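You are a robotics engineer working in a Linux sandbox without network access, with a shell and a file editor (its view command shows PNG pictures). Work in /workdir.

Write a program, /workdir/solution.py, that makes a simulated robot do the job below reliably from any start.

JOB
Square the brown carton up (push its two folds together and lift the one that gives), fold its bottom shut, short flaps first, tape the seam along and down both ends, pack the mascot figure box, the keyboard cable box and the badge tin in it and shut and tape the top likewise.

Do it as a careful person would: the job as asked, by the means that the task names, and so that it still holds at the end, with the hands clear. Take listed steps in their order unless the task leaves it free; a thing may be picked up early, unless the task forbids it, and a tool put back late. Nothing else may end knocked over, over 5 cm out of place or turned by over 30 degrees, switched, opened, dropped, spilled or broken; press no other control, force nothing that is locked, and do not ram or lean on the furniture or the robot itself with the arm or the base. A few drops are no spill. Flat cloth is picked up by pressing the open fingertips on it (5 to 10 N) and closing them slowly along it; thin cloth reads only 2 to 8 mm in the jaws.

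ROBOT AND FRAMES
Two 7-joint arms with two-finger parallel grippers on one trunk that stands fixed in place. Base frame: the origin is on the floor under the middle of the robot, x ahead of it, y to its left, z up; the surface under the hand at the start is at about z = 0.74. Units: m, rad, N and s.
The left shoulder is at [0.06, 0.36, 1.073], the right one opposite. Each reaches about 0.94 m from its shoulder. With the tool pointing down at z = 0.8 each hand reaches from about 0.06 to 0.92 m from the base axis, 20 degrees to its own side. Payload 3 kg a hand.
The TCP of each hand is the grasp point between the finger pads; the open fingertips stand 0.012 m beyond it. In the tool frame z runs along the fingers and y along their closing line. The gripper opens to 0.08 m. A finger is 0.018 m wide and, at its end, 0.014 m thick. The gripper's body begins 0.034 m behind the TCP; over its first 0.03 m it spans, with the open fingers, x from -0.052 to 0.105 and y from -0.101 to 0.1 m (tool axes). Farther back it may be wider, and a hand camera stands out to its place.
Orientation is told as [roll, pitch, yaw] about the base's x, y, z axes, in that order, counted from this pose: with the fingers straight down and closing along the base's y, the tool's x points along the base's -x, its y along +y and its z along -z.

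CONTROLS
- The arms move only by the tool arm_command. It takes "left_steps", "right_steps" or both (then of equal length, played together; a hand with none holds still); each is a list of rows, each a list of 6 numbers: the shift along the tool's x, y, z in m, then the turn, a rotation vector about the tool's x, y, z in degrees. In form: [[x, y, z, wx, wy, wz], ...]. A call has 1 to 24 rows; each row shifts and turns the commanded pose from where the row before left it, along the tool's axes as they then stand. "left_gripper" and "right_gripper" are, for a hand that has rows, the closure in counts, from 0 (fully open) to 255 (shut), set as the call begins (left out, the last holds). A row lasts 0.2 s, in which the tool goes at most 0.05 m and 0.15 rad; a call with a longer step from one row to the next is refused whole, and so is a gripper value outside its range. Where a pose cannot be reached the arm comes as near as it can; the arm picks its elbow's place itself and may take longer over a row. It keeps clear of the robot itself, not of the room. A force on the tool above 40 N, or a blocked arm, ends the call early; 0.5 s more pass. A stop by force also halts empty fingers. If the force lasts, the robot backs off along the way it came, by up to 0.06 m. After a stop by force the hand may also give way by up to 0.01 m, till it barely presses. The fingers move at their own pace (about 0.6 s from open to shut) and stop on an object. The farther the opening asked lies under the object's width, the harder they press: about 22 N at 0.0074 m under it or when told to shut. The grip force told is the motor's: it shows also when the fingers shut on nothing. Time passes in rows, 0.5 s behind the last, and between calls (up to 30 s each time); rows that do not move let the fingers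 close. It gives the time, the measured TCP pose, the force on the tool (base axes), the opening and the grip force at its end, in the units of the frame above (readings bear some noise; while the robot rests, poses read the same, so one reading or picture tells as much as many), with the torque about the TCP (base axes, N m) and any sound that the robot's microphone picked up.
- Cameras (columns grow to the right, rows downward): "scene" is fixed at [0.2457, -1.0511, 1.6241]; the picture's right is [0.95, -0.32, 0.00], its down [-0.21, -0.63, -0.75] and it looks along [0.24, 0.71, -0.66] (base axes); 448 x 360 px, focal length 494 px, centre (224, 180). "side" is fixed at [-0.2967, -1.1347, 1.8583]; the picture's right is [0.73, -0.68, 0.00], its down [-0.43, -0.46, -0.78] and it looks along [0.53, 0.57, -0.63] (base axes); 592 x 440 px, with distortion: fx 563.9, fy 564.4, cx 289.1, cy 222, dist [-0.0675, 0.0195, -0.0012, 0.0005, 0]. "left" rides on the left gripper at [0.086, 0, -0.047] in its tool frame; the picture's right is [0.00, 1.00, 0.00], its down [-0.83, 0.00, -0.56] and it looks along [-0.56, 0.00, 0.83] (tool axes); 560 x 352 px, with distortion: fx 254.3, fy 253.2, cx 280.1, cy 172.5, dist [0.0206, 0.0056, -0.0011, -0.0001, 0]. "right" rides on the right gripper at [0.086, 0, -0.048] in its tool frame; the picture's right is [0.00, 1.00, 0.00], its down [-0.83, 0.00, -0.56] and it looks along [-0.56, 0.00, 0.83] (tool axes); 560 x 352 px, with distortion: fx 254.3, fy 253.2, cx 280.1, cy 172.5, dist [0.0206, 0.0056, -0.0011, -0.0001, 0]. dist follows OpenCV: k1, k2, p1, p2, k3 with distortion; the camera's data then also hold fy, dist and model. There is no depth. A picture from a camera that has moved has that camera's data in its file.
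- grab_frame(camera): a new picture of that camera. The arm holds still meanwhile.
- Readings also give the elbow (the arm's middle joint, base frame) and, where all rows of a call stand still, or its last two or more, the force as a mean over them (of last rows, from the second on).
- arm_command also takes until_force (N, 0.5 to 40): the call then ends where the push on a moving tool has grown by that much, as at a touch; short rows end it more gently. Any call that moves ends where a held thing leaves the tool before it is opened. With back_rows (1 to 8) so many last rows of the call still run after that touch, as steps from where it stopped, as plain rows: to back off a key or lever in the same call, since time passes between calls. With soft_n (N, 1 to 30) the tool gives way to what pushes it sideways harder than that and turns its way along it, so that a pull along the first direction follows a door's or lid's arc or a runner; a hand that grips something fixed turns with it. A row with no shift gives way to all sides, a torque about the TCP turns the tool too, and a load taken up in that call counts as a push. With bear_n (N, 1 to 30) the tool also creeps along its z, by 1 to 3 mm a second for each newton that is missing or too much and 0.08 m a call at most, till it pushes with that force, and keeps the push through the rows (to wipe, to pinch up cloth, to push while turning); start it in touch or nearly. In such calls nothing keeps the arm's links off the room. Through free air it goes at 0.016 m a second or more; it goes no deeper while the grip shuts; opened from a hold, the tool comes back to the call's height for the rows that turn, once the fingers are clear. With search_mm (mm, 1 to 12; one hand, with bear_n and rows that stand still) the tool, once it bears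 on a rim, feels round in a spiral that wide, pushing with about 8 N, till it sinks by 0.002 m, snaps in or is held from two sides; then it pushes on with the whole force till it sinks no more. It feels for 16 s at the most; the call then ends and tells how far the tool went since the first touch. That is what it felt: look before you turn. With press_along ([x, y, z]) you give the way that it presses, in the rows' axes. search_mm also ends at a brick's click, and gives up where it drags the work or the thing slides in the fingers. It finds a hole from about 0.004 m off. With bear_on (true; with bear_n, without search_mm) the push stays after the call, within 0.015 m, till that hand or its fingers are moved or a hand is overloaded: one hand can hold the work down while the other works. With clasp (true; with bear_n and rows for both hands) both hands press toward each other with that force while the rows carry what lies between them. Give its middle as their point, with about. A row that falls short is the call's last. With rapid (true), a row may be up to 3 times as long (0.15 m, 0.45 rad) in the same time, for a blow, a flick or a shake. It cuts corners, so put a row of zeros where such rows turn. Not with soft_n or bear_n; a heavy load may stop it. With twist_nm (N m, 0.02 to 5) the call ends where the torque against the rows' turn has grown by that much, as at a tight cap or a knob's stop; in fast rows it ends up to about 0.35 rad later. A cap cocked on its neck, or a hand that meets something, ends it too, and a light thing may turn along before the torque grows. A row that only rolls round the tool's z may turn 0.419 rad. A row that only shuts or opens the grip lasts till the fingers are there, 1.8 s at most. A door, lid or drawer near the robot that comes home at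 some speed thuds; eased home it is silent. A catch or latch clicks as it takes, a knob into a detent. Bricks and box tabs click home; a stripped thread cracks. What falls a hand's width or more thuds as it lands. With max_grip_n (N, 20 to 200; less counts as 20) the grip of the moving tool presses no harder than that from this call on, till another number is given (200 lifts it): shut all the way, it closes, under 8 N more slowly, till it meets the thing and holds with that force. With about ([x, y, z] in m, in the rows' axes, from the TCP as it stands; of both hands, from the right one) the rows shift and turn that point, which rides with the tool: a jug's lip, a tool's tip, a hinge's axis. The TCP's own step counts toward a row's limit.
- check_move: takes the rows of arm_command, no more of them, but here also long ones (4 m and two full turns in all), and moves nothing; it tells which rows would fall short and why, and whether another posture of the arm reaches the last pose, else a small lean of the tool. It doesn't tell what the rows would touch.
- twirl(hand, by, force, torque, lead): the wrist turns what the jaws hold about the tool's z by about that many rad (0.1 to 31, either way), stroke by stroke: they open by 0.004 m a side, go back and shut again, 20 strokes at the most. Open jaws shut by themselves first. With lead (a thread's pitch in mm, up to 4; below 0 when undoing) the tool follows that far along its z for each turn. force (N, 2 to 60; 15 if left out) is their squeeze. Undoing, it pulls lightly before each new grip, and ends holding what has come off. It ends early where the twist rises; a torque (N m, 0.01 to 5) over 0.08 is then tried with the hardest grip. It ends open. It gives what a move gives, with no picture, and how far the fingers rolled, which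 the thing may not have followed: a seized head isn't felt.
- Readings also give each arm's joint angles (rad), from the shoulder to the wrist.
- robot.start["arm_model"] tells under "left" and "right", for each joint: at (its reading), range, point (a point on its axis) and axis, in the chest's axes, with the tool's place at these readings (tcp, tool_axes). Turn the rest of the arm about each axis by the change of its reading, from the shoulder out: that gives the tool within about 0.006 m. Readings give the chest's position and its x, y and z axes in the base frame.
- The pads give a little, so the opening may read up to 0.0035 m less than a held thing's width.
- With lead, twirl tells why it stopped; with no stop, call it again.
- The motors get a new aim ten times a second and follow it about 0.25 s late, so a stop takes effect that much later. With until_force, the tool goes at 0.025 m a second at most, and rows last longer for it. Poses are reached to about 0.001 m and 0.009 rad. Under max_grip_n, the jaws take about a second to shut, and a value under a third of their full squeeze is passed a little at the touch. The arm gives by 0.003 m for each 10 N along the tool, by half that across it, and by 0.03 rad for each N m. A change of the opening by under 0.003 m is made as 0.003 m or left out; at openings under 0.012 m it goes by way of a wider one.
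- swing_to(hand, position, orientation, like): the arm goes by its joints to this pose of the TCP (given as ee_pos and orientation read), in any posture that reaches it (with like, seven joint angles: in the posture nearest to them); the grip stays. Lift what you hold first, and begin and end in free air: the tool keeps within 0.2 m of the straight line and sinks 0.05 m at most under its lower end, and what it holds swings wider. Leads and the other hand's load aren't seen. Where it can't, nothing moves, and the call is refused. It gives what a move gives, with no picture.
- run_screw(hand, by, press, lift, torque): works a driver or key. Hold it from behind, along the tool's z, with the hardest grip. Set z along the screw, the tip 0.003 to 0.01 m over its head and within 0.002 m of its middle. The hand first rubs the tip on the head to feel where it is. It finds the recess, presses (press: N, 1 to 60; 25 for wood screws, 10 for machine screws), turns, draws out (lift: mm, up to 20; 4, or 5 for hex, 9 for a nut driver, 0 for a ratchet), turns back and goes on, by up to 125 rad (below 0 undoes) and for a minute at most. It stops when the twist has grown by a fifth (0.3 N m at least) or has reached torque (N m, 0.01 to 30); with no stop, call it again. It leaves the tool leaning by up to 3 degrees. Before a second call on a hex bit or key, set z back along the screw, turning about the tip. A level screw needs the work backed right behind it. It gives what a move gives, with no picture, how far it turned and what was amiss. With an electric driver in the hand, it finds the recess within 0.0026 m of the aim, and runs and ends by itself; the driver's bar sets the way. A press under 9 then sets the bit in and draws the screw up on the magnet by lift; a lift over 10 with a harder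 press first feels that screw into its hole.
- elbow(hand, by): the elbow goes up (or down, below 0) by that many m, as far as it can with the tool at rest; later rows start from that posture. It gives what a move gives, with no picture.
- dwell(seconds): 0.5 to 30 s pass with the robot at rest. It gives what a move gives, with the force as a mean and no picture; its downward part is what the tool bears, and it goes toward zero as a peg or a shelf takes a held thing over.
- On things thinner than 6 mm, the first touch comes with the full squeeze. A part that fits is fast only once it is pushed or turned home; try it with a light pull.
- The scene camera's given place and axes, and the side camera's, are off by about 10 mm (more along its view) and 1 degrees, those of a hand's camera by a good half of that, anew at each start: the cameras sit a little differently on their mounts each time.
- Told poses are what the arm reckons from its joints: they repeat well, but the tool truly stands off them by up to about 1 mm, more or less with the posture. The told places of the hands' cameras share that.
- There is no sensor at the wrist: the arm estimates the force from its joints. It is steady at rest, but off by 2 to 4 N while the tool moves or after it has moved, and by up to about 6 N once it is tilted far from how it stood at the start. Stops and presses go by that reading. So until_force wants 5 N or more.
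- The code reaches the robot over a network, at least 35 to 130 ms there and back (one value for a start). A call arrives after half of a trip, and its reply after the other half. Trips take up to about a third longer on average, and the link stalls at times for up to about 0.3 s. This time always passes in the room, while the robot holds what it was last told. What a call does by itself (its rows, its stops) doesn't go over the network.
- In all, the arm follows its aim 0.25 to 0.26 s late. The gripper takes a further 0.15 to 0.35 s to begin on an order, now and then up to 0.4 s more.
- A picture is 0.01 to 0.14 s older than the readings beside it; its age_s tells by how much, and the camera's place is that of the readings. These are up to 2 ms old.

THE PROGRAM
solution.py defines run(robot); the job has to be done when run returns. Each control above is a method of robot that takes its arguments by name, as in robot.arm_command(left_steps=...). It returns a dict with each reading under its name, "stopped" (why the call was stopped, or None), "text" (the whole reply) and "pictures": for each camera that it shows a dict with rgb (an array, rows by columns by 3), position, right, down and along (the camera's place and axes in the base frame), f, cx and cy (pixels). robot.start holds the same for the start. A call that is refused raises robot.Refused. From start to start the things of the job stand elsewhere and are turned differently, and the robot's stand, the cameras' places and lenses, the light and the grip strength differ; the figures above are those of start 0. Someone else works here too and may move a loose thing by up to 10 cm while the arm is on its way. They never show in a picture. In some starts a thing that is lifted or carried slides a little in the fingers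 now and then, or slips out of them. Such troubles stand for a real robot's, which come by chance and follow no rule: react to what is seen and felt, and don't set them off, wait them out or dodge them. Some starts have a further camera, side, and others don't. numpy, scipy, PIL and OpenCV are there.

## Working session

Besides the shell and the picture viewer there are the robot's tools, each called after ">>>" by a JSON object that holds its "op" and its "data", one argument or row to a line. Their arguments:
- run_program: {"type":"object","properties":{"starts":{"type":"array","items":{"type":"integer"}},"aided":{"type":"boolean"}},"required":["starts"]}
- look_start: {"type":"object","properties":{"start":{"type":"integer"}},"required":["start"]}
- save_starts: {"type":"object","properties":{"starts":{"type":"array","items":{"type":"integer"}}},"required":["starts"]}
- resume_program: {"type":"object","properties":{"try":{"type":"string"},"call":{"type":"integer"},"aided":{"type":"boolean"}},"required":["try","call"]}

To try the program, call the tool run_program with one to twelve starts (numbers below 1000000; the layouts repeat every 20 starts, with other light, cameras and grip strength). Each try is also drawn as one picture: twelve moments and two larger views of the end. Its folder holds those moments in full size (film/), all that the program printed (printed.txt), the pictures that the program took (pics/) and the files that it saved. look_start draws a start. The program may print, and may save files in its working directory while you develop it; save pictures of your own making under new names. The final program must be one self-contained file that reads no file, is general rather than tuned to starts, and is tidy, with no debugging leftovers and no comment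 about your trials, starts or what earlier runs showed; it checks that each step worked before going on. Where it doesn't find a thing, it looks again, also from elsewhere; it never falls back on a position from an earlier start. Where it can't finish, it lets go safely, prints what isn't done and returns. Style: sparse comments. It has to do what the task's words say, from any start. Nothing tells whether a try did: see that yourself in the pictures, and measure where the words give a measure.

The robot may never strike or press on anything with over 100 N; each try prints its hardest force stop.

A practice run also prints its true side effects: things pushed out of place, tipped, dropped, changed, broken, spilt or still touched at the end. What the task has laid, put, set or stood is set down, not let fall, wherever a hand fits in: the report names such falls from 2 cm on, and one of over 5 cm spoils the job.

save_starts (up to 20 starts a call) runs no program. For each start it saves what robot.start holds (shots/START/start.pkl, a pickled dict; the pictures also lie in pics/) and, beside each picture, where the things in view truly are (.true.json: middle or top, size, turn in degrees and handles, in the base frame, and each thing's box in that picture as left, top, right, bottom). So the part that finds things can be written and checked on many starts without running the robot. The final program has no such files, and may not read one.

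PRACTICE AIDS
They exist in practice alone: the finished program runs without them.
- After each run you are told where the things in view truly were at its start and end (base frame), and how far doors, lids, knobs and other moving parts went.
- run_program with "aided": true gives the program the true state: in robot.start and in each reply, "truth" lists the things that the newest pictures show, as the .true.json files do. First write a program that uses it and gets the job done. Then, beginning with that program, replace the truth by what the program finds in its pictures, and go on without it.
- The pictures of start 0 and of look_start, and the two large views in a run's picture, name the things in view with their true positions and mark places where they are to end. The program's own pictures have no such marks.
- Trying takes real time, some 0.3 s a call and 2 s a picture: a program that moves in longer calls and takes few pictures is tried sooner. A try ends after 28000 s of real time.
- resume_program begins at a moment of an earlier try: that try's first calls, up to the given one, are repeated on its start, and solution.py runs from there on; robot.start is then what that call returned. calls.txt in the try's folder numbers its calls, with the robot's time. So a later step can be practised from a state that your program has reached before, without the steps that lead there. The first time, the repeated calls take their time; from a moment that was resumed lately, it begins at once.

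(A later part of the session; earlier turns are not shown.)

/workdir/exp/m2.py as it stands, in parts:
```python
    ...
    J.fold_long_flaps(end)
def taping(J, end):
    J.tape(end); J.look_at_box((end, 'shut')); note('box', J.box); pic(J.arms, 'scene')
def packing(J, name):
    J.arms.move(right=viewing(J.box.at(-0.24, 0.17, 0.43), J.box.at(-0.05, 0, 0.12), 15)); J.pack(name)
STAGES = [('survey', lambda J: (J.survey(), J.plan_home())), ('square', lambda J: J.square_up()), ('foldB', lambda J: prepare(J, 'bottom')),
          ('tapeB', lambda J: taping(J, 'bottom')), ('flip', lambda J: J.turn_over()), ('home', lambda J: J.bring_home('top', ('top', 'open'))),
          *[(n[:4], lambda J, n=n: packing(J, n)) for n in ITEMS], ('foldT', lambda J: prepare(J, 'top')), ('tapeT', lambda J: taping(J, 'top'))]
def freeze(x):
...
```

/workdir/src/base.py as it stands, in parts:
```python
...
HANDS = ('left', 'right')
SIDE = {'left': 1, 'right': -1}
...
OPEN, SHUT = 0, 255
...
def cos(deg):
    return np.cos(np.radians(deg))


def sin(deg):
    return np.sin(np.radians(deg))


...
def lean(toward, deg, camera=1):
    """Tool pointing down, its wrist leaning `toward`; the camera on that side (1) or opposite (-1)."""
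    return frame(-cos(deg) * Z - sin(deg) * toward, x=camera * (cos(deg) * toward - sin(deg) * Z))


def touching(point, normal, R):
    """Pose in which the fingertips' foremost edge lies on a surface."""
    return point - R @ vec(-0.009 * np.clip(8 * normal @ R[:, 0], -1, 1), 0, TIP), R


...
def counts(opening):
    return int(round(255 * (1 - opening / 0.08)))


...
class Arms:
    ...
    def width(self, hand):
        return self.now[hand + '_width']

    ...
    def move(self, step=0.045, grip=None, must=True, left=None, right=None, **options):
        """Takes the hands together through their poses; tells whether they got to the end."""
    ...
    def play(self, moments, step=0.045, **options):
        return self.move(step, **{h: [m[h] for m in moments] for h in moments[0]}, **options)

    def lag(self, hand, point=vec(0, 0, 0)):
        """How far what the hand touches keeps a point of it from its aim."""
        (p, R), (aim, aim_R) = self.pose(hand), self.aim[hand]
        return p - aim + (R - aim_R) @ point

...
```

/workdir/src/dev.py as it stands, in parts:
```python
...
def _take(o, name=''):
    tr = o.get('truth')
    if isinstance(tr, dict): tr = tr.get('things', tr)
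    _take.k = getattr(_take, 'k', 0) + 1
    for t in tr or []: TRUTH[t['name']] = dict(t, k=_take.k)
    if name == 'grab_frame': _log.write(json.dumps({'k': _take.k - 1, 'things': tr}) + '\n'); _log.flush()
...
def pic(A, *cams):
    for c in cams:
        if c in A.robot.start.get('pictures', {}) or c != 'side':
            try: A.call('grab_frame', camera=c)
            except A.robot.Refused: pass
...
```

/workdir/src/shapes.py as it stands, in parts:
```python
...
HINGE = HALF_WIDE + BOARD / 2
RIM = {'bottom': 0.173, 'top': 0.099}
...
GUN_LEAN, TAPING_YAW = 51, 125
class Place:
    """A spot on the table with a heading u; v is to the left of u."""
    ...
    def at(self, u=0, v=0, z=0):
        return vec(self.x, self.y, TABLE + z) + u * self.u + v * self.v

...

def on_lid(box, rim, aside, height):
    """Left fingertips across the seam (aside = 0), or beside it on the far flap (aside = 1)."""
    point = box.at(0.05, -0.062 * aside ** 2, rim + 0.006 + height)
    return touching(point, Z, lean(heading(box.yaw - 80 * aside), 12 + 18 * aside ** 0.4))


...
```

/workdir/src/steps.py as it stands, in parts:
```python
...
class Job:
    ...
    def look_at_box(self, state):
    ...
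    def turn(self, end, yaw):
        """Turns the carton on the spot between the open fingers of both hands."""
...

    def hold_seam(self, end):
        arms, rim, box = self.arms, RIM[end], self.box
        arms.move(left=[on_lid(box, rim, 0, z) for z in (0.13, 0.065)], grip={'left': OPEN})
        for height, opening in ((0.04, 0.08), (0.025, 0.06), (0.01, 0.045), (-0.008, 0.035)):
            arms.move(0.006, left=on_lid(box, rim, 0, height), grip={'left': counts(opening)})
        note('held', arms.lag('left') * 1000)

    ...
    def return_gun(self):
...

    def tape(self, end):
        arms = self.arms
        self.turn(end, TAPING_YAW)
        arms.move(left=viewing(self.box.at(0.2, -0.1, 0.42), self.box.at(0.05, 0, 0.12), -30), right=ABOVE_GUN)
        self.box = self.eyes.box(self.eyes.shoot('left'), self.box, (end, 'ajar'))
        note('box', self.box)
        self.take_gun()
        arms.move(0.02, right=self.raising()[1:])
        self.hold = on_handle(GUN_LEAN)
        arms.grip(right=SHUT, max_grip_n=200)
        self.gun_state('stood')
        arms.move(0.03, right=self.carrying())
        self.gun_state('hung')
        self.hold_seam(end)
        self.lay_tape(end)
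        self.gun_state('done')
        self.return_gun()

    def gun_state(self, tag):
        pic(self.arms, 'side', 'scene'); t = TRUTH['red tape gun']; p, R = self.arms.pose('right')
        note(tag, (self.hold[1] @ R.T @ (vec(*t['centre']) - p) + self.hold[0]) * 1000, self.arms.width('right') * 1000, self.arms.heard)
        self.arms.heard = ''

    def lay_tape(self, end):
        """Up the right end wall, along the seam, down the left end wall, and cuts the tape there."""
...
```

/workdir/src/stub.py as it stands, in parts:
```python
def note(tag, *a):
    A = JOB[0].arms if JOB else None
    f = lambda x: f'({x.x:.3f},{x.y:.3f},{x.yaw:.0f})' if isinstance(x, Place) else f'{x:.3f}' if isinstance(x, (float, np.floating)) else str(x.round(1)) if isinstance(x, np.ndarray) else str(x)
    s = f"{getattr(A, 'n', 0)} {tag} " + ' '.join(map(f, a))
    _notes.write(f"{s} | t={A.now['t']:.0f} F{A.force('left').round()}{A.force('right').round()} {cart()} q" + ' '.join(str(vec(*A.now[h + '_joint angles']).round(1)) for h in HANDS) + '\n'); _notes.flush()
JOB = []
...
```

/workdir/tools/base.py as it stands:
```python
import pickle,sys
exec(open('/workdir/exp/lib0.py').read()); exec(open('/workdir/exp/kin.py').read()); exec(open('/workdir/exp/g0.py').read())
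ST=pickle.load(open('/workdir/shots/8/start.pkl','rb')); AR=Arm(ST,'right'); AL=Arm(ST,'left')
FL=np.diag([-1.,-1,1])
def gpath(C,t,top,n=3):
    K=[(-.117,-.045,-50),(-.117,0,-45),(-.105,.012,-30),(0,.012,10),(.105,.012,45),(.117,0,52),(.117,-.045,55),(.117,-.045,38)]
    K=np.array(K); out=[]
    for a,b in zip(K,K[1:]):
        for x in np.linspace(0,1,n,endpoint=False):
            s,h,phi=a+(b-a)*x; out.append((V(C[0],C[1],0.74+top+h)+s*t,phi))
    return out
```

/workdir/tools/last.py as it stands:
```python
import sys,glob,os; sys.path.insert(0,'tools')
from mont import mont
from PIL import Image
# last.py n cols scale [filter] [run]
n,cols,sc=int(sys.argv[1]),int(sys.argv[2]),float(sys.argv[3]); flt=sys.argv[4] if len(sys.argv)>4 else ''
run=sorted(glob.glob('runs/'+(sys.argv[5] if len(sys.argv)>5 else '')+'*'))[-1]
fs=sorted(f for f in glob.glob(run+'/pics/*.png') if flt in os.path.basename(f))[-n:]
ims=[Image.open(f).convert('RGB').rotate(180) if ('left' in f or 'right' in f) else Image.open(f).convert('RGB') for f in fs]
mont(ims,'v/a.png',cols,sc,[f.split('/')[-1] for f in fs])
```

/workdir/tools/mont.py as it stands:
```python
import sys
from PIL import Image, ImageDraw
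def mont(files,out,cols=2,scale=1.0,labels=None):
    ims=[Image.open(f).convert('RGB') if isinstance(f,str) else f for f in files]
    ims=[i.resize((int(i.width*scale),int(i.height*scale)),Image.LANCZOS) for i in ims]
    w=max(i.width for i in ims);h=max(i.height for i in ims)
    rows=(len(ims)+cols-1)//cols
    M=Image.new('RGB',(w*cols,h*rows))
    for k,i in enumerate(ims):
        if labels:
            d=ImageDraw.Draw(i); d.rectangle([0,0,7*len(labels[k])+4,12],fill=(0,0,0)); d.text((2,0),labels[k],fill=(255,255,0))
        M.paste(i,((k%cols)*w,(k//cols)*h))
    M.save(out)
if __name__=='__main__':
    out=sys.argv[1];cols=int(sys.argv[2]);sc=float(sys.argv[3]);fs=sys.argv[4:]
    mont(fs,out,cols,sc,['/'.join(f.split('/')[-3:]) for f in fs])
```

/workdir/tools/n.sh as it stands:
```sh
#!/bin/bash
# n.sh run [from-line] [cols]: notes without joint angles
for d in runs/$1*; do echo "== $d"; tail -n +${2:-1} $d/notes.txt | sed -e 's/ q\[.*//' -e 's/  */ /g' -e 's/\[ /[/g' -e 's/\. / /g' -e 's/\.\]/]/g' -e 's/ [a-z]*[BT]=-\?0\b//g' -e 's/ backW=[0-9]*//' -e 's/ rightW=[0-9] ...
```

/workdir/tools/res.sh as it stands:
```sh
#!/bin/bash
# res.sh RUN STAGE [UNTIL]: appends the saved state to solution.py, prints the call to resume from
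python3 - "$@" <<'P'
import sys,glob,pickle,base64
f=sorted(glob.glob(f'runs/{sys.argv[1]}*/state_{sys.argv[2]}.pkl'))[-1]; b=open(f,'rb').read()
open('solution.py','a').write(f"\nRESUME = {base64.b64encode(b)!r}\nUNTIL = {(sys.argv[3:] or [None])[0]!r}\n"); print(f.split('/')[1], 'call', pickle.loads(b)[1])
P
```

>>> {"op": "resume_program", "data": {
  "try": "061_start0",
  "call": 81,
  "aided": true
}}

```text
start 0: the program ran to its end; ended at 209 s after 37 calls; force stops 1, the hardest at 40 N; side effects: prize carton back bottom is still touched; prize carton front bottom is still touched; prize tape gun is still touched; picture: runs/062_start0/film.png
truly, at the start (base frame, m): brown carton middle [0.515, -0.175, 0.742], turned -90.0 degrees; mascot figure box middle [0.445, 0.007, 0.767], turned 174.0 degrees; brown carton inside top [0.47, -0.175, 0.818], turned -90.0 degrees; keyboard cable box middle [0.461, 0.1, 0.762], turned 170.0 degrees; badge tin middle [0.477, 0.194, 0.761], turned 170.0 degrees; prize board middle [0.461, 0.1, 0.743], turned 170.0 degrees; brown carton back top flap middle [0.604, -0.325, 0.751], turned to 0.0 degrees (shut 90.0, open 0.0); brown carton back wall middle [0.515, -0.325, 0.751], turned to 178.0 degrees (shut 90.0, open 0.0); brown carton right wall middle [0.515, -0.355, 0.744], turned to 2.0 degrees (shut 90.0, open 0.0); brown carton front top flap middle [0.604, -0.175, 0.742], turned to 0.0 degrees (shut 90.0, open 0.0); brown carton left top flap middle [0.6, -0.145, 0.748], turned to 0.0 degrees (shut 90.0, open 0.0); purple lead middle [0.655, 0.295, 0.743]; brown carton left wall middle [0.515, -0.145, 0.748], turned to 2.0 degrees (shut 90.0, open 0.0); brown carton back bottom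 flap middle [0.426, -0.325, 0.751], turned to 0.0 degrees (shut 90.0, open 0.0); brown carton right bottom flap middle [0.43, -0.355, 0.744], turned to -0.0 degrees (shut 90.0, open 0.0); red tape gun middle [0.535, -0.525, 0.769], turned 10.0 degrees
truly, at the end (base frame, m): brown carton middle [0.454, -0.14, 0.912], turned -109.0 degrees; mascot figure box middle [0.445, 0.007, 0.767], turned 174.0 degrees; brown carton inside top [0.538, -0.168, 0.922], turned -109.0 degrees; keyboard cable box middle [0.461, 0.1, 0.762], turned 170.0 degrees; badge tin middle [0.477, 0.194, 0.761], turned 170.0 degrees; brown carton left bottom flap middle [0.558, -0.106, 0.925], turned to 89.7 degrees (shut 90.0, open 0.0); brown carton back bottom flap middle [0.58, -0.189, 0.925], turned to 65.4 degrees (shut 90.0, open 0.0); brown carton front bottom flap middle [0.506, -0.158, 0.943], turned to 89.6 degrees (shut 90.0, open 0.0); brown carton left wall middle [0.554, -0.064, 0.881], turned to 87.4 degrees (shut 90.0, open 0.0); brown carton back wall middle [0.585, -0.191, 0.85], turned to 92.6 degrees (shut 90.0, open 0.0); brown carton right bottom flap middle [0.517, -0.237, 0.923], turned to 89.6 degrees (shut 90.0, open 0.0); red tape gun middle [0.538, -0.279, 1.078], turned -129.0 degrees; brown carton right wall middle [0.485, -0.267, 0.881], turned to 87.4 degrees (shut 90.0, open 0.0); brown carton left top flap middle [0.521, -0.055, 0.803], turned to 2.6 degrees (shut 90.0, open 0.0); brown carton back top flap middle [0.546, -0.178, 0.772], turned to 10.3 degrees (shut 90.0, open 0.0); brown carton front top flap middle [0.42, -0.128, 0.83], turned to -0.3 degrees (shut 90.0, open 0.0)
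truly, parts that move: brown carton back top flap turns from 90 (shut) to 0 (open) degrees: 0 at the start, -1.3 to 12 on the way, 10.3 at the end; brown carton back wall turns from 90 (shut) to 0 (open) degrees: 178 at the start, 45 to 178 on the way, 92.6 at the end; brown carton right wall turns from 90 (shut) to 0 (open) degrees: 2 at the start, 2 to 135 on the way, 87.4 at the end; brown carton front top flap turns from 90 (shut) to 0 (open) degrees: 0 at the start, -0.3 to 13.3 on the way, -0.3 at the end; brown carton left top flap turns from 90 (shut) to 0 (open) degrees: 0 at the start, 0 to 2.9 on the way, 2.6 at the end; brown carton left wall turns from 90 (shut) to 0 (open) degrees: 2 at the start, 2 to 135 on the way, 87.4 at the end; brown carton back bottom flap turns from 90 (shut) to 0 (open) degrees: 0 at the start, 0 to 77.1 on the way, 65.4 at the end; brown carton right bottom flap turns from 90 (shut) to 0 (open) degrees: -0 at the start, -0 to 119.3 on the way, 89.6 at the end
TROUBLE stopped in row 18 (left hand): the force on the tool passed its limit at 40 N (the readings are from after the stop); the commanded pose is now the measured one
```

```bash
cd /workdir && tools/n.sh 062 1 260; python3 tools/last.py 12 4 0.7 side 062
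```

```text
== runs/062_start0
84 turned [1 1.1 0.2] [0.3 -2.8 0.4] | t=143 F[-2 4 0][2 -3 2] C[0.488, -0.254, 0.866] -55.0 90 backB=34 frontB=30 frontT=1 leftB=85 leftW=90 rightB=85
88 box (0.552,-0.211,125) | t=148 F[0 -1 -0][-0 -0 1] C[0.489, -0.255, 0.866] -55.0 90 backB=34 frontB=30 frontT=1 leftB=85 leftW=90 rightB=85
95 gun 0.022 | t=162 F[-1 -1 1][-0 -1 2] C[0.489, -0.255, 0.866] -55.0 90 backB=34 frontB=30 frontT=1 leftB=85 leftW=90 rightB=85
99 stood [1.1 0.3 24.6] 21.800 | t=172 F[-1 -0 1][1 0 -3] C[0.489, -0.255, 0.866] -55.0 90 backB=34 frontB=30 frontT=1 leftB=85 leftW=90 rightB=85
101 hung [0.7 1.1 25.9] 21.800 | t=177 F[-1 -1 0][-2 0 -4] C[0.489, -0.255, 0.866] -55.0 90 backB=34 frontB=30 frontT=1 leftB=85 leftW=90 rightB=85
106 held [2.6 -1.4 20.3] | t=185 F[-7 8 33][-1 1 -3] C[0.468, -0.271, 0.866] -54.0 90 backB=64 backT=-1 frontB=81 frontT=3 leftB=89 leftW=89 rightB=89
108 (-0.145, -0.055, -48) [1.8 2.4 26 ] 21.800 | t=188 F[-4 5 32][-3 2 -3] C[0.468, -0.271, 0.866] -54.0 90 backB=64 backT=-1 frontB=81 frontT=3 leftB=89 leftW=89 rightB=89
110 (-0.1106, -0.055, -48) [0.8 8.8 25.7] 22.600 | t=191 F[-5 6 32][1 -3 -2] C[0.468, -0.271, 0.866] -54.0 90 backB=64 backT=-1 frontB=81 frontT=3 leftB=89 leftW=89 rightB=89
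112 (-0.1106, -0.03, -44) [0.1 9.8 25.4] 23.000 | t=193 F[-5 6 32][1 0 -4] C[0.468, -0.271, 0.866] -54.0 90 backB=65 backT=-1 frontB=81 frontT=3 leftB=89 leftW=89 rightB=89
115 (-0.07, 0.007, -12) [-1.8 24.6 23.8] 26.100 | t=200 F[-4 6 31][1 -2 -4] C[0.468, -0.271, 0.866] -54.0 90 backB=66 backT=-1 frontB=81 frontT=2 leftB=89 leftW=89 rightB=89
116 aside [2.4 -5.4 18.6] | t=205 F[-2 -6 33][-1 -1 -3] C[0.463, -0.16, 0.913] -99.0 112 backB=77 backT=12 frontB=90 leftB=90 leftT=3 leftW=87 rightB=90
117 TROUBLE stopped in row 18 (left hand): the force on the tool passed its limit at 40 N (the readings are from after the stop); the commanded pose is now the measured one | t=209 F[0 1 6][-3 -1 -3] C[0.453, -0.14, 0.911] -109.0 113 backB=66 backT=10 frontB=8Traceback (most recent call last):
  File "/workdir/tools/last.py", line 9, in <module>
    mont(ims,'v/a.png',cols,sc,[f.split('/')[-1] for f in fs])
    ~~~~^^^^^^^^^^^^^^^^^^^^^^^^^^^^^^^^^^^^^^^^^^^^^^^^^^^^^^
  File "/workdir/tools/mont.py", line 6, in mont
    w=max(i.width for i in ims);h=max(i.height for i in ims)
ValueError: max() iterable argument is empty
```

View /workdir/v/a.png

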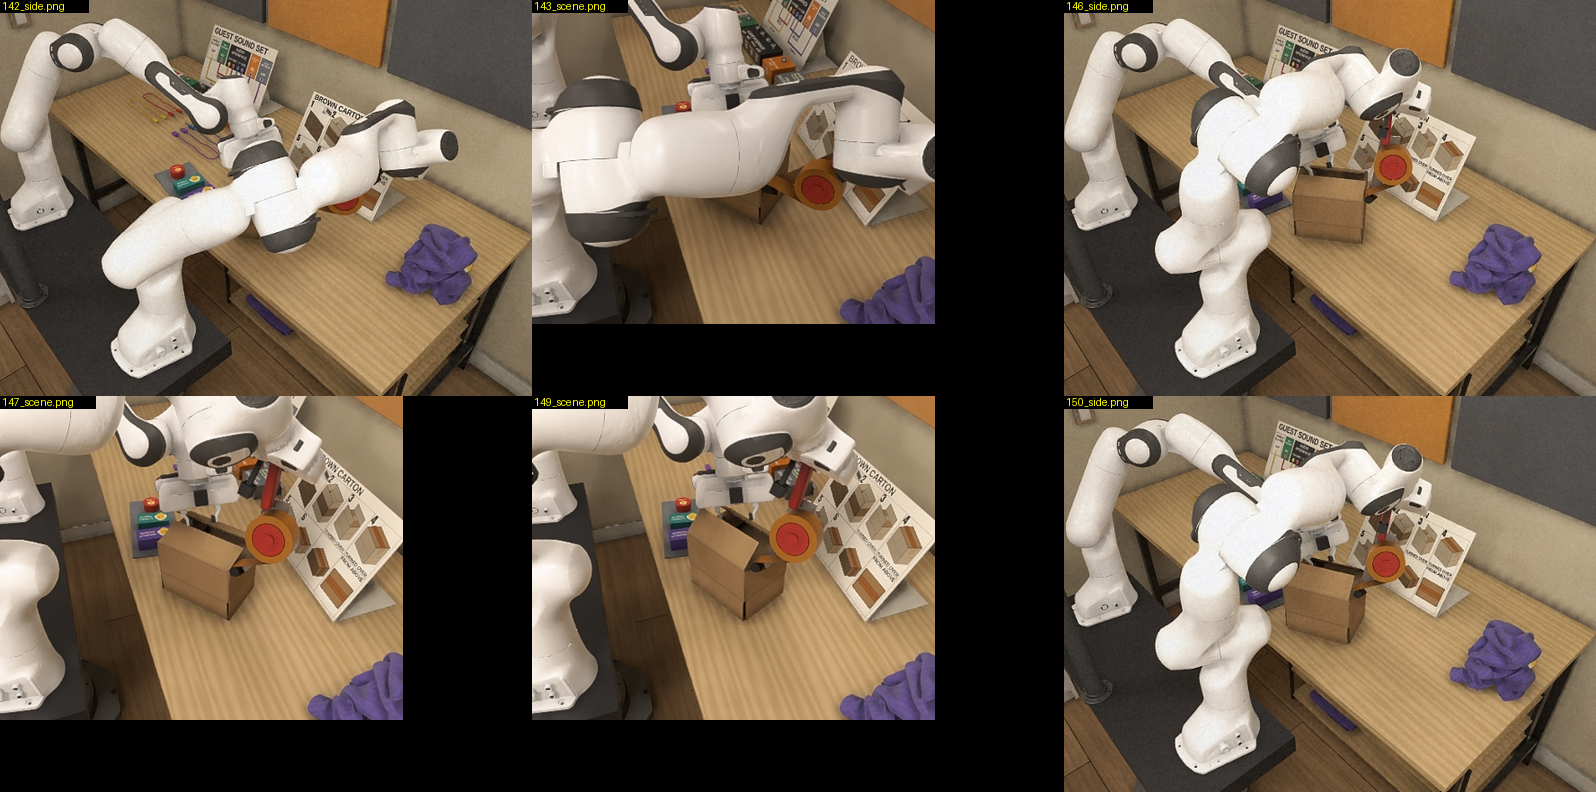

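```bash
cd /workdir && ls runs/062_start0/pics | tail -20; python3 tools/last.py 9 3 1.2 scene 062; cat runs/062_start0/calls.txt | sed -n 100,120p | cut -c1-200
```

```text
111_left.json
111_left.png
116_right.json
116_right.png
125_scene.json
125_scene.png
127_scene.json
127_scene.png
135_scene.json
135_scene.png
137_scene.json
137_scene.png
139_scene.json
139_scene.png
142_scene.json
142_scene.png
145_scene.json
145_scene.png
100 177.2 s arm_command
101 177.3 s grab_frame
102 179.4 s arm_command
103 181.0 s arm_command
104 182.3 s arm_command
105 183.5 s arm_command
106 185.3 s arm_command
107 188.4 s arm_command
108 188.6 s grab_frame
109 190.7 s arm_command
110 190.8 s grab_frame
111 192.6 s arm_command
112 192.7 s grab_frame
113 198.2 s arm_command
114 200.0 s arm_command
115 200.1 s grab_frame
116 204.9 s arm_command
117 208.9 s arm_command
118 209.0 s grab_frame
```

View /workdir/v/a.png

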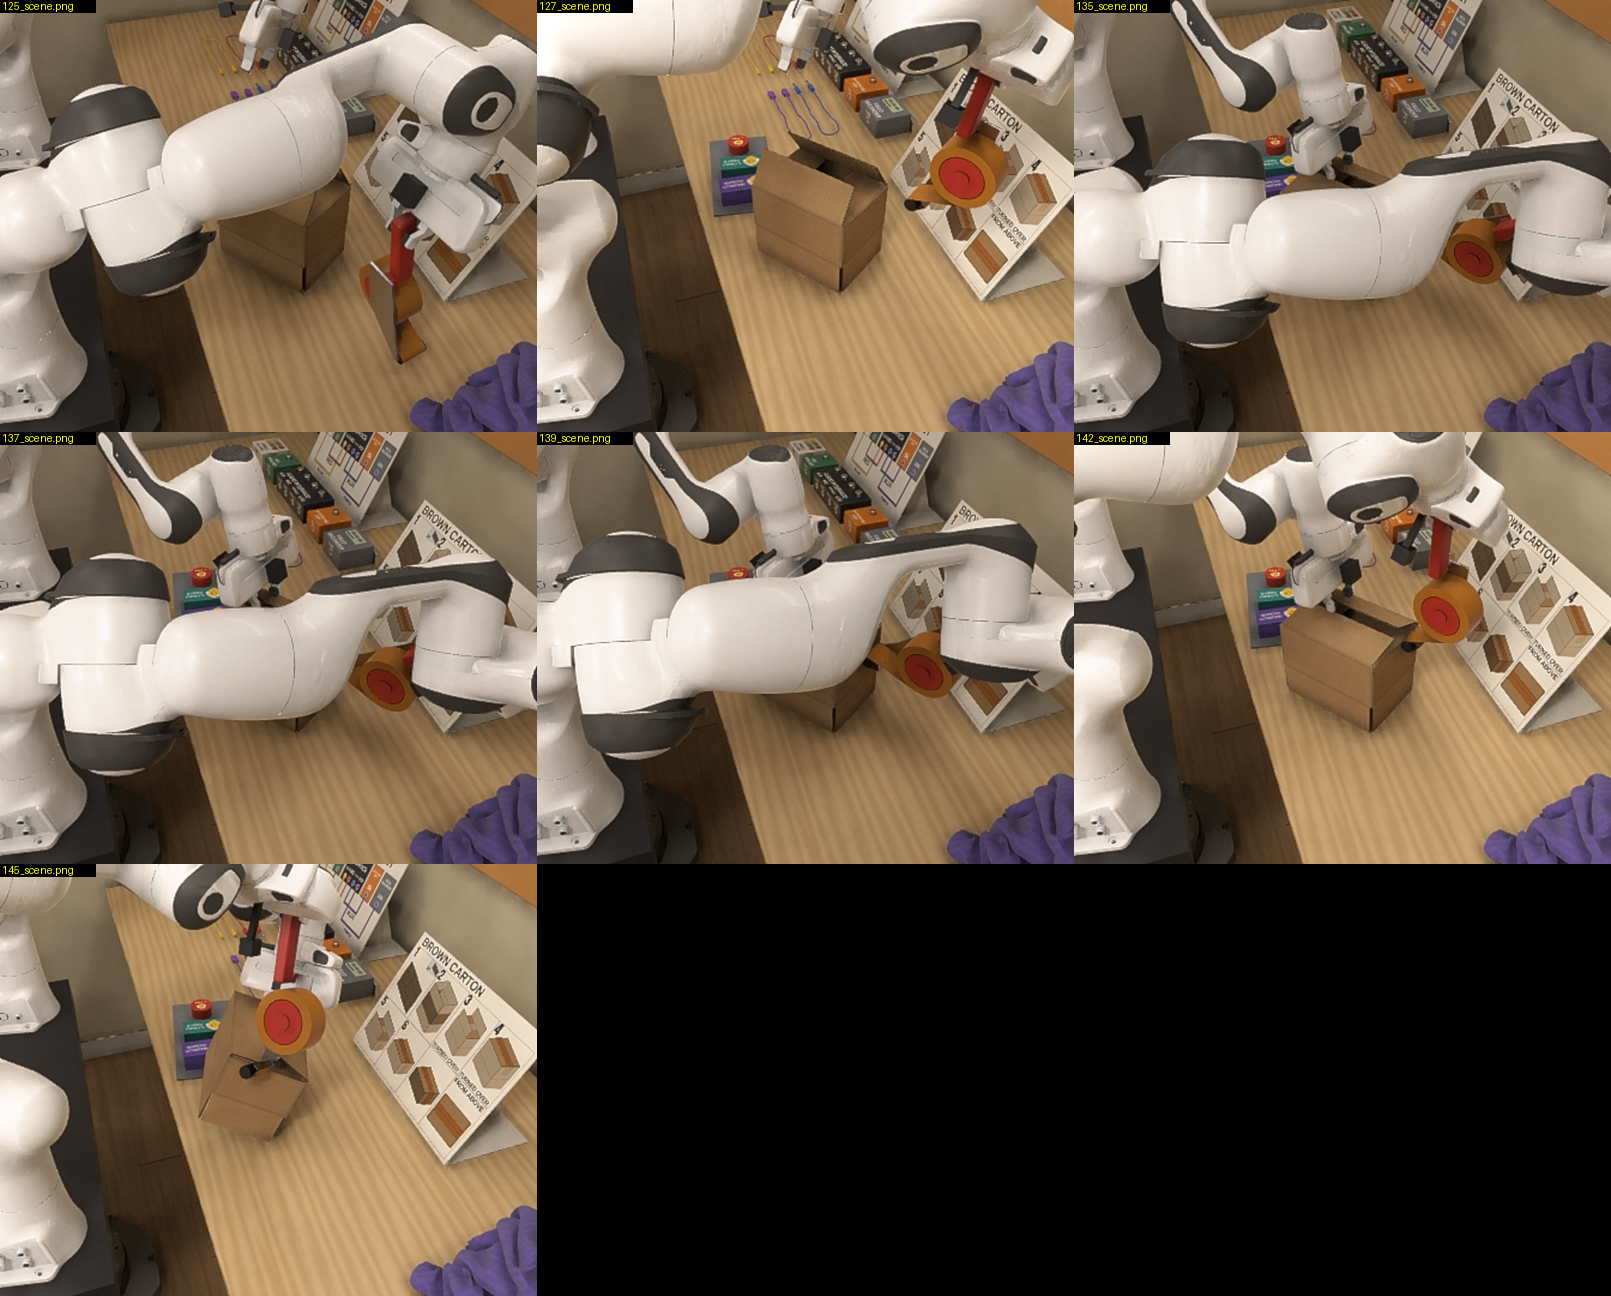

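```bash
cd /workdir && cat > exp/h1.py <<'E'
def run(robot):
    J = Job(robot); JOB.append(J); A = J.arms; _take(robot.start); A.n = 101
    box = J.box = Place(.552, -.211, 125); rim = RIM['bottom']
    A.move(left=[on_lid(box, rim, 0, z) for z in (0.13, 0.075)], grip={'left': OPEN}); pic(A, 'left'); note('above', A.lag('left') * 1000)
    for height, opening in ((.06, .08), (.05, .08), (0.04, 0.08), (.04, .06), (0.025, 0.06), (.025, .045), (0.01, 0.045)):
        A.move(0.006, left=on_lid(box, rim, 0, height), grip={'left': counts(opening)}); pic(A, 'left'); note(str(height), A.lag('left') * 1000, A.width('left'))
E
./mk.sh src/base.py src/shapes.py src/dev.py src/stub.py src/steps.py exp/h1.py
```

```text
(no output)
```

>>> {"op": "resume_program", "data": {
  "try": "062_start0",
  "call": 101,
  "aided": true
}}

```text
start 0: the program ran to its end; ended at 189 s after 16 calls; force stops 0; side effects: prize carton back bottom is still touched; prize carton front bottom is still touched; prize tape gun is still touched; picture: runs/063_start0/film.png
truly, at the start (base frame, m): brown carton middle [0.515, -0.175, 0.742], turned -90.0 degrees; mascot figure box middle [0.445, 0.007, 0.767], turned 174.0 degrees; brown carton inside top [0.47, -0.175, 0.818], turned -90.0 degrees; keyboard cable box middle [0.461, 0.1, 0.762], turned 170.0 degrees; badge tin middle [0.477, 0.194, 0.761], turned 170.0 degrees; prize board middle [0.461, 0.1, 0.743], turned 170.0 degrees; brown carton back top flap middle [0.604, -0.325, 0.751], turned to 0.0 degrees (shut 90.0, open 0.0); brown carton back wall middle [0.515, -0.325, 0.751], turned to 178.0 degrees (shut 90.0, open 0.0); brown carton right wall middle [0.515, -0.355, 0.744], turned to 2.0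 degrees (shut 90.0, open 0.0); brown carton front top flap middle [0.604, -0.175, 0.742], turned to 0.0 degrees (shut 90.0, open 0.0); brown carton left top flap middle [0.6, -0.145, 0.748], turned to 0.0 degrees (shut 90.0, open 0.0); purple lead middle [0.655, 0.295, 0.743]; brown carton left wall middle [0.515, -0.145, 0.748], turned to 2.0 degrees (shut 90.0, open 0.0); brown carton back bottom flap middle [0.426, -0.325, 0.751], turned to 0.0 degrees (shut 90.0, open 0.0); brown carton right bottom flap middle [0.43, -0.355, 0.744], turned to -0.0 degrees (shut 90.0, open 0.0); red tape gun middle [0.535, -0.525, 0.769], turned 10.0 degrees
truly, at the end (base frame, m): brown carton middle [0.47, -0.271, 0.866], turned -54.0 degrees; mascot figure box middle [0.445, 0.007, 0.767], turned 174.0 degrees; brown carton inside top [0.532, -0.225, 0.911], turned -54.0 degrees; keyboard cable box middle [0.461, 0.1, 0.762], turned 170.0 degrees; badge tin middle [0.477, 0.194, 0.761], turned 170.0 degrees; brown carton back bottom flap middle [0.568, -0.2, 0.937], turned to 58.9 degrees (shut 90.0, open 0.0); brown carton left bottom flap middle [0.491, -0.171, 0.914], turned to 88.9 degrees (shut 90.0, open 0.0); brown carton front bottom flap middle [0.5, -0.249, 0.926], turned to 76.2 degrees (shut 90.0, open 0.0); brown carton back wall middle [0.594, -0.181, 0.866], turned to 90.5 degrees (shut 90.0, open 0.0); brown carton left wall middle [0.469, -0.14, 0.866], turned to 89.5 degrees (shut 90.0, open 0.0); brown carton right bottom flap middle [0.573, -0.281, 0.914], turned to 88.7 degrees (shut 90.0, open 0.0); red tape gun middle [0.712, -0.434, 1.109], turned 117.0 degrees; brown carton right wall middle [0.596, -0.312, 0.866], turned to 89.5 degrees (shut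 90.0, open 0.0); brown carton left top flap middle [0.469, -0.14, 0.781], turned to 0.0 degrees (shut 90.0, open 0.0); brown carton front top flap middle [0.471, -0.27, 0.778], turned to 2.5 degrees (shut 90.0, open 0.0); brown carton right top flap middle [0.596, -0.312, 0.781], turned to 0.0 degrees (shut 90.0, open 0.0)
truly, parts that move: brown carton back top flap turns from 90 (shut) to 0 (open) degrees: 0 at the start, 0 to 0.6 on the way, 0.5 at the end; brown carton back wall turns from 90 (shut) to 0 (open) degrees: 178 at the start, 90.1 to 178 on the way, 90.5 at the end; brown carton right wall turns from 90 (shut) to 0 (open) degrees: 2 at the start, 2 to 89.9 on the way, 89.5 at the end; brown carton front top flap turns from 90 (shut) to 0 (open) degrees: 0 at the start, 0 to 13.8 on the way, 2.5 at the end; brown carton left top flap turns from 90 (shut) to 0 (open) degrees: 0 at the start, 0 to 0 on the way, 0 at the end; brown carton left wall turns from 90 (shut) to 0 (open) degrees: 2 at the start, 2 to 89.9 on the way, 89.5 at the end; brown carton back bottom flap turns from 90 (shut) to 0 (open) degrees: 0 at the start, 0 to 58.9 on the way, 58.9 at the end; brown carton right bottom flap turns from 90 (shut) to 0 (open) degrees: -0 at the start, -0 to 88.7 on the way, 88.7 at the end
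```

```bash
cd /workdir && tools/n.sh 063 1 260; python3 tools/last.py 8 4 0.75 left 063
```

```text
== runs/063_start0
103 above [-0.8 -0.2 1 ] | t=179 F[-0 -1 0][-1 0 -4] C[0.489, -0.255, 0.866] -55.0 90 backB=34 frontB=30 frontT=1 leftB=85 leftW=90 rightB=85
105 0.06 [-0.1 0.2 2.3] 0.080 | t=181 F[1 2 4][-1 1 -4] C[0.487, -0.256, 0.866] -55.0 90 backB=34 frontB=33 frontT=2 leftB=85 leftW=90 rightB=85
107 0.05 [-0.1 0.4 3.1] 0.080 | t=182 F[1 0 4][-1 1 -4] C[0.48, -0.261, 0.866] -55.0 87 backB=34 frontB=46 frontT=4 leftB=87 leftW=90 rightB=86
109 0.04 [-0.1 -0.1 3.4] 0.080 | t=183 F[-0 2 6][-1 1 -4] C[0.474, -0.265, 0.865] -55.0 85 backB=34 frontB=58 frontT=6 leftB=88 leftW=90 rightB=87
111 0.04 [0.6 0.1 2.4] 0.060 | t=184 F[0 2 4][-1 1 -4] C[0.478, -0.262, 0.866] -55.0 87 backB=38 frontB=57 frontT=6 leftB=88 leftW=90 rightB=87
113 0.025 [0.6 0.2 4.6] 0.060 | t=186 F[1 4 8][-1 1 -4] C[0.472, -0.267, 0.864] -55.0 88 backB=40 frontB=66 frontT=14 leftB=88 leftW=90 rightB=88
115 0.025 [-0.2 -0.5 3.1] 0.045 | t=187 F[0 2 6][-1 1 -4] C[0.472, -0.269, 0.866] -54.0 90 backB=48 frontB=68 frontT=1 leftB=88 leftW=89 rightB=88
117 0.01 [0.8 -0.3 7 ] 0.044 | t=188 F[-1 4 12][-2 1 -4] C[0.47, -0.271, 0.866] -54.0 90 backB=59 frontB=76 frontT=2 leftB=89 leftW=90 rightB=89
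```

View /workdir/v/a.png

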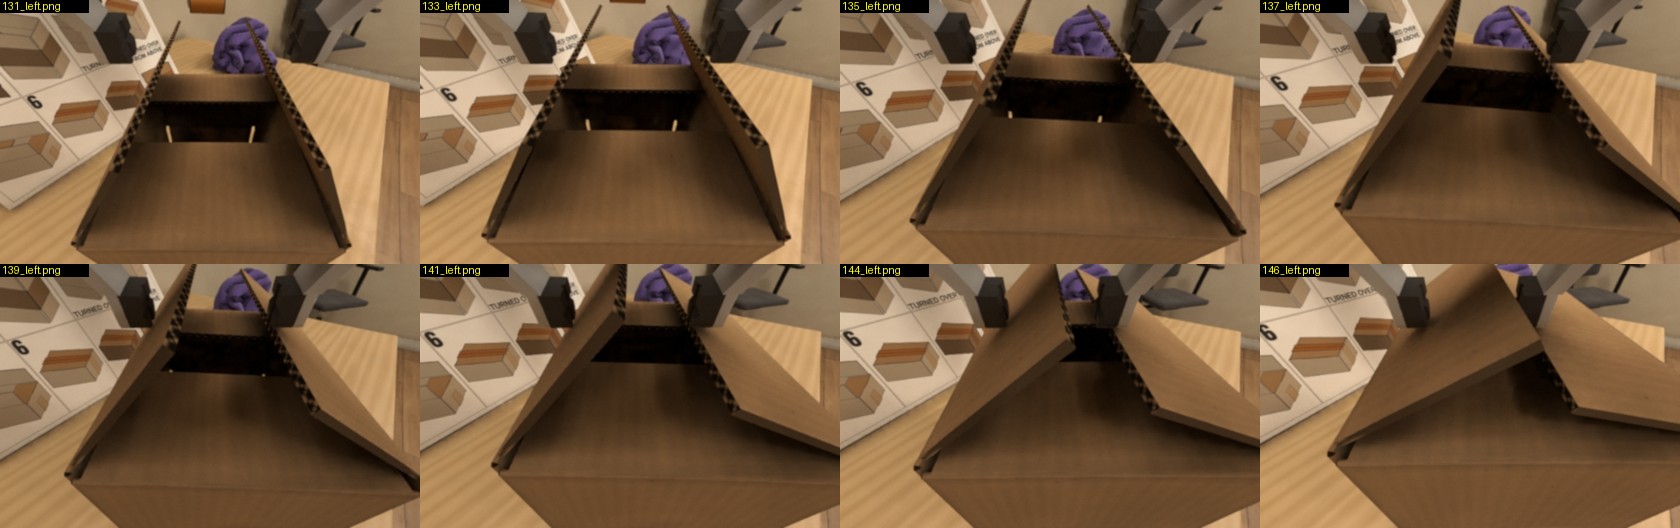

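```bash
cd /workdir
python3 - <<'E'
import re
s=open('src/shapes.py').read()
s=s.replace('''def on_lid(box''','''def on_long_flaps(box, rim, angle, above=0):
    """Shut fingers of the left hand on the outer face of the far flap, of the right hand on the near one."""
    out = HINGE + 0.012 - 0.052 * sin(angle)
    return {h: touching(box.at(0.04 * s, -s * out, rim + 0.006 + 0.052 * cos(angle) + above), Z, lean(s * box.u, 20))
            for h, s in SIDE.items()}


def on_lid(box''')
open('src/shapes.py','w').write(s)
s=open('src/steps.py').read()
s=s.replace('''    def hold_seam(self, end):''','''    def crease(self, end):
        """Presses both long flaps flat, so that they spring back only half way."""
        arms, rim, box = self.arms, RIM[end], self.box
        arms.play([on_long_flaps(box, rim, 10, z) for z in (0.1, 0)], grip=dict.fromkeys(HANDS, SHUT))
        arms.play([on_long_flaps(box, rim, a) for a in range(15, 96, 5)])
        note('creased', *[arms.lag(h) * 1000 for h in HANDS])
        arms.play([on_long_flaps(box, rim, a) for a in range(85, 24, -15)] + [on_long_flaps(box, rim, 25, 0.08)])

    def hold_seam(self, end):''')
s=s.replace("((0.04, 0.08), (0.025, 0.06), (0.01, 0.045), (-0.008, 0.035))","((0.028, 0.08), (0.014, 0.06), (-0.008, 0.045))")
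s=s.replace('''    def tape(self, end):
        arms = self.arms
        self.turn(end, TAPING_YAW)
''','''    def fetch_gun(self, end):
        arms = self.arms
''')
s=s.replace('''        self.gun_state('hung')
        self.hold_seam(end)
        self.lay_tape(end)
        self.gun_state('done')
        self.return_gun()
''','''        self.gun_state('hung')
''')
open('src/steps.py','w').write(s)
s=open('exp/m2.py').read()
s=s.replace('''def taping(J, end):
    J.tape(end); J.look_at_box((end, 'shut')); note('box', J.box); pic(J.arms, 'scene')
''','''def taping(end):
    k = end[0].upper()
    return [('tape' + k, lambda J: (J.crease(end), J.turn(end, TAPING_YAW))), ('gun' + k, lambda J: J.fetch_gun(end)), ('lay' + k, lambda J: (J.hold_seam(end), J.lay_tape(end))),
            ('back' + k, lambda J: (J.gun_state('done'), J.return_gun(), J.look_at_box((end, 'shut')), note('box', J.box), pic(J.arms, 'scene')))]
''').replace("('tapeB', lambda J: taping(J, 'bottom'))","*taping('bottom')").replace("('tapeT', lambda J: taping(J, 'top'))","*taping('top')")
open('exp/m2.py','w').write(s)
E
cat > mkm.sh <<'E'
#!/bin/bash
cd /workdir && ./mk.sh src/base.py src/shapes.py src/dev.py src/stub.py src/steps.py exp/m2.py && { [ -z "$1" ] || tools/res.sh "$@"; }
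E
chmod +x mkm.sh; ./mkm.sh 061_start0 tapeB backB
```

```text
061_start0 call 81
```

>>> {"op": "resume_program", "data": {
  "try": "061_start0",
  "call": 81,
  "aided": true
}}

```text
start 0: the program ran to its end; ended at 238 s after 50 calls; force stops 0; side effects: prize tape gun is still touched; picture: runs/064_start0/film.png
truly, at the start (base frame, m): brown carton middle [0.515, -0.175, 0.742], turned -90.0 degrees; mascot figure box middle [0.445, 0.007, 0.767], turned 174.0 degrees; brown carton inside top [0.47, -0.175, 0.818], turned -90.0 degrees; keyboard cable box middle [0.461, 0.1, 0.762], turned 170.0 degrees; badge tin middle [0.477, 0.194, 0.761], turned 170.0 degrees; prize board middle [0.461, 0.1, 0.743], turned 170.0 degrees; brown carton back top flap middle [0.604, -0.325, 0.751], turned to 0.0 degrees (shut 90.0, open 0.0); brown carton back wall middle [0.515, -0.325, 0.751], turned to 178.0 degrees (shut 90.0, open 0.0); brown carton right wall middle [0.515, -0.355, 0.744], turned to 2.0 degrees (shut 90.0, open 0.0); brown carton front top flap middle [0.604, -0.175, 0.742], turned to 0.0 degrees (shut 90.0, open 0.0); brown carton left top flap middle [0.6, -0.145, 0.748], turned to 0.0 degrees (shut 90.0, open 0.0); purple lead middle [0.655, 0.295, 0.743]; brown carton left wall middle [0.515, -0.145, 0.748], turned to 2.0 degrees (shut 90.0, open 0.0); brown carton back bottom flap middle [0.426, -0.325, 0.751], turned to 0.0 degrees (shut 90.0, open 0.0); brown carton right bottom flap middle [0.43, -0.355, 0.744], turned to -0.0 degrees (shut 90.0, open 0.0); red tape gun middle [0.535, -0.525, 0.769], turned 10.0 degrees
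truly, at the end (base frame, m): brown carton middle [0.504, -0.176, 0.866], turned -82.0 degrees; mascot figure box middle [0.445, 0.007, 0.767], turned 174.0 degrees; brown carton inside top [0.581, -0.165, 0.911], turned -82.0 degrees; keyboard cable box middle [0.461, 0.1, 0.762], turned 170.0 degrees; badge tin middle [0.477, 0.194, 0.761], turned 170.0 degrees; red tape gun middle [0.415, -0.075, 0.991], turned -79.0 degrees; brown carton back bottom flap middle [0.627, -0.163, 0.94], turned to 52.8 degrees (shut 90.0, open 0.0); brown carton left bottom flap middle [0.57, -0.1, 0.914], turned to 88.6 degrees (shut 90.0, open 0.0); brown carton back wall middle [0.657, -0.159, 0.866], turned to 92.0 degrees (shut 90.0, open 0.0); brown carton front bottom flap middle [0.535, -0.172, 0.94], turned to 52.9 degrees (shut 90.0, open 0.0); brown carton left wall middle [0.566, -0.062, 0.866], turned to 88.0 degrees (shut 90.0, open 0.0); brown carton right bottom flap middle [0.592, -0.235, 0.914], turned to 88.6 degrees (shut 90.0, open 0.0); brown carton back top flap middle [0.651, -0.16, 0.777], turned to 8.2 degrees (shut 90.0, open 0.0); brown carton left top flap middle [0.565, -0.062, 0.781], turned to 0.1 degrees (shut 90.0, open 0.0); brown carton right wall middle [0.596, -0.273, 0.866], turned to 88.0 degrees (shut 90.0, open 0.0); prize board middle [0.461, 0.1, 0.743], turned 170.0 degrees
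truly, parts that move: brown carton back top flap turns from 90 (shut) to 0 (open) degrees: 0 at the start, 0 to 18.7 on the way, 8.2 at the end; brown carton back wall turns from 90 (shut) to 0 (open) degrees: 178 at the start, 90.1 to 178 on the way, 92 at the end; brown carton right wall turns from 90 (shut) to 0 (open) degrees: 2 at the start, 2 to 89.9 on the way, 88 at the end; brown carton front top flap turns from 90 (shut) to 0 (open) degrees: 0 at the start, -3.1 to 1.3 on the way, -0.8 at the end; brown carton left top flap turns from 90 (shut) to 0 (open) degrees: 0 at the start, 0 to 0.1 on the way, 0.1 at the end; brown carton left wall turns from 90 (shut) to 0 (open) degrees: 2 at the start, 2 to 89.9 on the way, 88 at the end; brown carton back bottom flap turns from 90 (shut) to 0 (open) degrees: 0 at the start, 0 to 90.3 on the way, 52.8 at the end; brown carton right bottom flap turns from 90 (shut) to 0 (open) degrees: -0 at the start, -0 to 90 on the way, 88.6 at the end
TROUBLE left hand out of reach, approached as far as the arm can
```

```bash
cd /workdir && tools/n.sh 064 1 230; python3 tools/last.py 12 4 0.9 scene 064
```

```text
== runs/064_start0
83 creased [-0.8 -1.5 4.4] [2.3 -1.7 4.4] | t=142 F[-3 3 8][4 1 9] C[0.469, -0.212, 0.866] -88.0 90 backB=90 frontB=90 frontT=1 leftB=90 leftW=88 rightB=90
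87 turned [0.2 -0.5 0.1] [0.9 -3.3 0.9] | t=151 F[-1 3 0][1 -4 2] C[0.486, -0.257, 0.866] -55.0 90 backB=43 frontB=43 frontT=1 leftB=86 leftW=90 rightB=86
91 box (0.549,-0.213,125) | t=157 F[-0 -1 1][-0 1 2] C[0.486, -0.257, 0.866] -55.0 90 backB=43 frontB=43 frontT=1 leftB=86 leftW=90 rightB=86
98 gun 0.022 | t=170 F[-1 -0 -0][-2 -0 1] C[0.486, -0.257, 0.866] -55.0 90 backB=43 frontB=43 frontT=1 leftB=86 leftW=90 rightB=86
102 stood [2.1 -0.3 25.2] 21.800 | t=180 F[-1 -1 -0][0 1 -4] C[0.486, -0.257, 0.866] -55.0 90 backB=43 frontB=43 frontT=1 leftB=86 leftW=90 rightB=86
104 hung [1.7 1.8 26.1] 21.800 | t=186 F[-1 1 -0][-1 0 -4] C[0.486, -0.257, 0.866] -55.0 90 backB=43 frontB=43 frontT=1 leftB=86 leftW=90 rightB=86
108 held [1.6 -1.7 7.5] | t=193 F[-1 1 15][-1 -0 -4] C[0.486, -0.257, 0.866] -55.0 90 backB=90 backT=1 frontB=90 frontT=1 leftB=90 leftW=90 rightB=90
110 (-0.145, -0.055, -48) [1.7 3.2 25.8] 21.800 | t=196 F[-2 1 15][-3 1 -2] C[0.486, -0.257, 0.866] -55.0 90 backB=90 backT=1 frontB=90 frontT=1 leftB=90 leftW=90 rightB=90
112 (-0.1106, -0.055, -48) [0.8 7.4 25.8] 22.600 | t=198 F[-1 1 14][0 -2 -2] C[0.486, -0.257, 0.866] -55.0 90 backB=90 backT=1 frontB=90 frontT=1 leftB=90 leftW=90 rightB=90
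114 (-0.1106, -0.03, -44) [0.8 9.9 24.7] 23.000 | t=200 F[-2 1 15][-1 1 -5] C[0.486, -0.257, 0.866] -55.0 90 backB=90 backT=1 frontB=90 frontT=1 leftB=90 leftW=90 rightB=90
117 (-0.07, 0.007, -12) [-1.3 24.1 23.3] 25.700 | t=207 F[-1 1 14][0 -4 -2] C[0.486, -0.257, 0.866] -55.0 90 backB=90 backT=1 frontB=90 frontT=1 leftB=90 leftW=90 rightB=90
118 aside [0.4 -2.3 6.6] | t=211 F[-4 -1 16][-1 0 -3] C[0.506, -0.178, 0.866] -80.0 91 backB=90 backT=19 frontB=90 frontT=-3 leftB=90 leftW=87 rightB=90
121 (0.095, 0.004, 45) [0.9 1.5 60.1] 21.800 | t=221 F[-3 -1 15][-2 0 -4] C[0.506, -0.178, 0.866] -80.0 91 backB=90 backT=19 frontB=90 frontT=-3 leftB=90 leftW=87 rightB=90
123 (0.1106, -0.015, 56) [2 0.6 60.3] 21.800 | t=225 F[-3 -1 16][-2 1 -4] C[0.506, -0.178, 0.866] -80.0 91 backB=90 backT=19 frontB=90 frontT=-3 leftB=90 leftW=87 rightB=90 rightT=2
125 (0.1106, -0.078, 56) [1.2 0.6 59.6] 21.800 | t=228 F[-3 -1 15][-4 -0 -5] C[0.506, -0.178, 0.866] -80.0 91 backB=90 backT=19 frontB=90 frontT=-3 leftB=90 leftW=88 rightB=90 rightT=2
127 (0.1136, -0.078, 35) [1.6 0.4 60.7] 21.800 | t=231 F[-3 -1 16][-2 1 -4] C[0.506, -0.178, 0.866] -80.0 91 backB=90 backT=19 frontB=90 frontT=-3 leftB=90 leftW=88 rightB=90 rightT=2
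129 (0.15, -0.07, 36) [1.3 0.5 59.5] 21.800 | t=234 F[-2 -1 16][-3 0 -4] C[0.506, -0.178, 0.866] -80.0 91 backB=90 backT=19 frontB=90 frontT=-3 leftB=90 leftW=88 rightB=90 rightT=2
130 TROUBLE left hand out of reach, approached as far as the arm can | t=238 F[-1 1 1][-2 -0 -4] C[0.504, -0.176, 0.866] -82.0 90 backB=53 backT=8 frontB=53 frontT=-1 leftB=89 leftW=88 rightB=89 rightT=2
```

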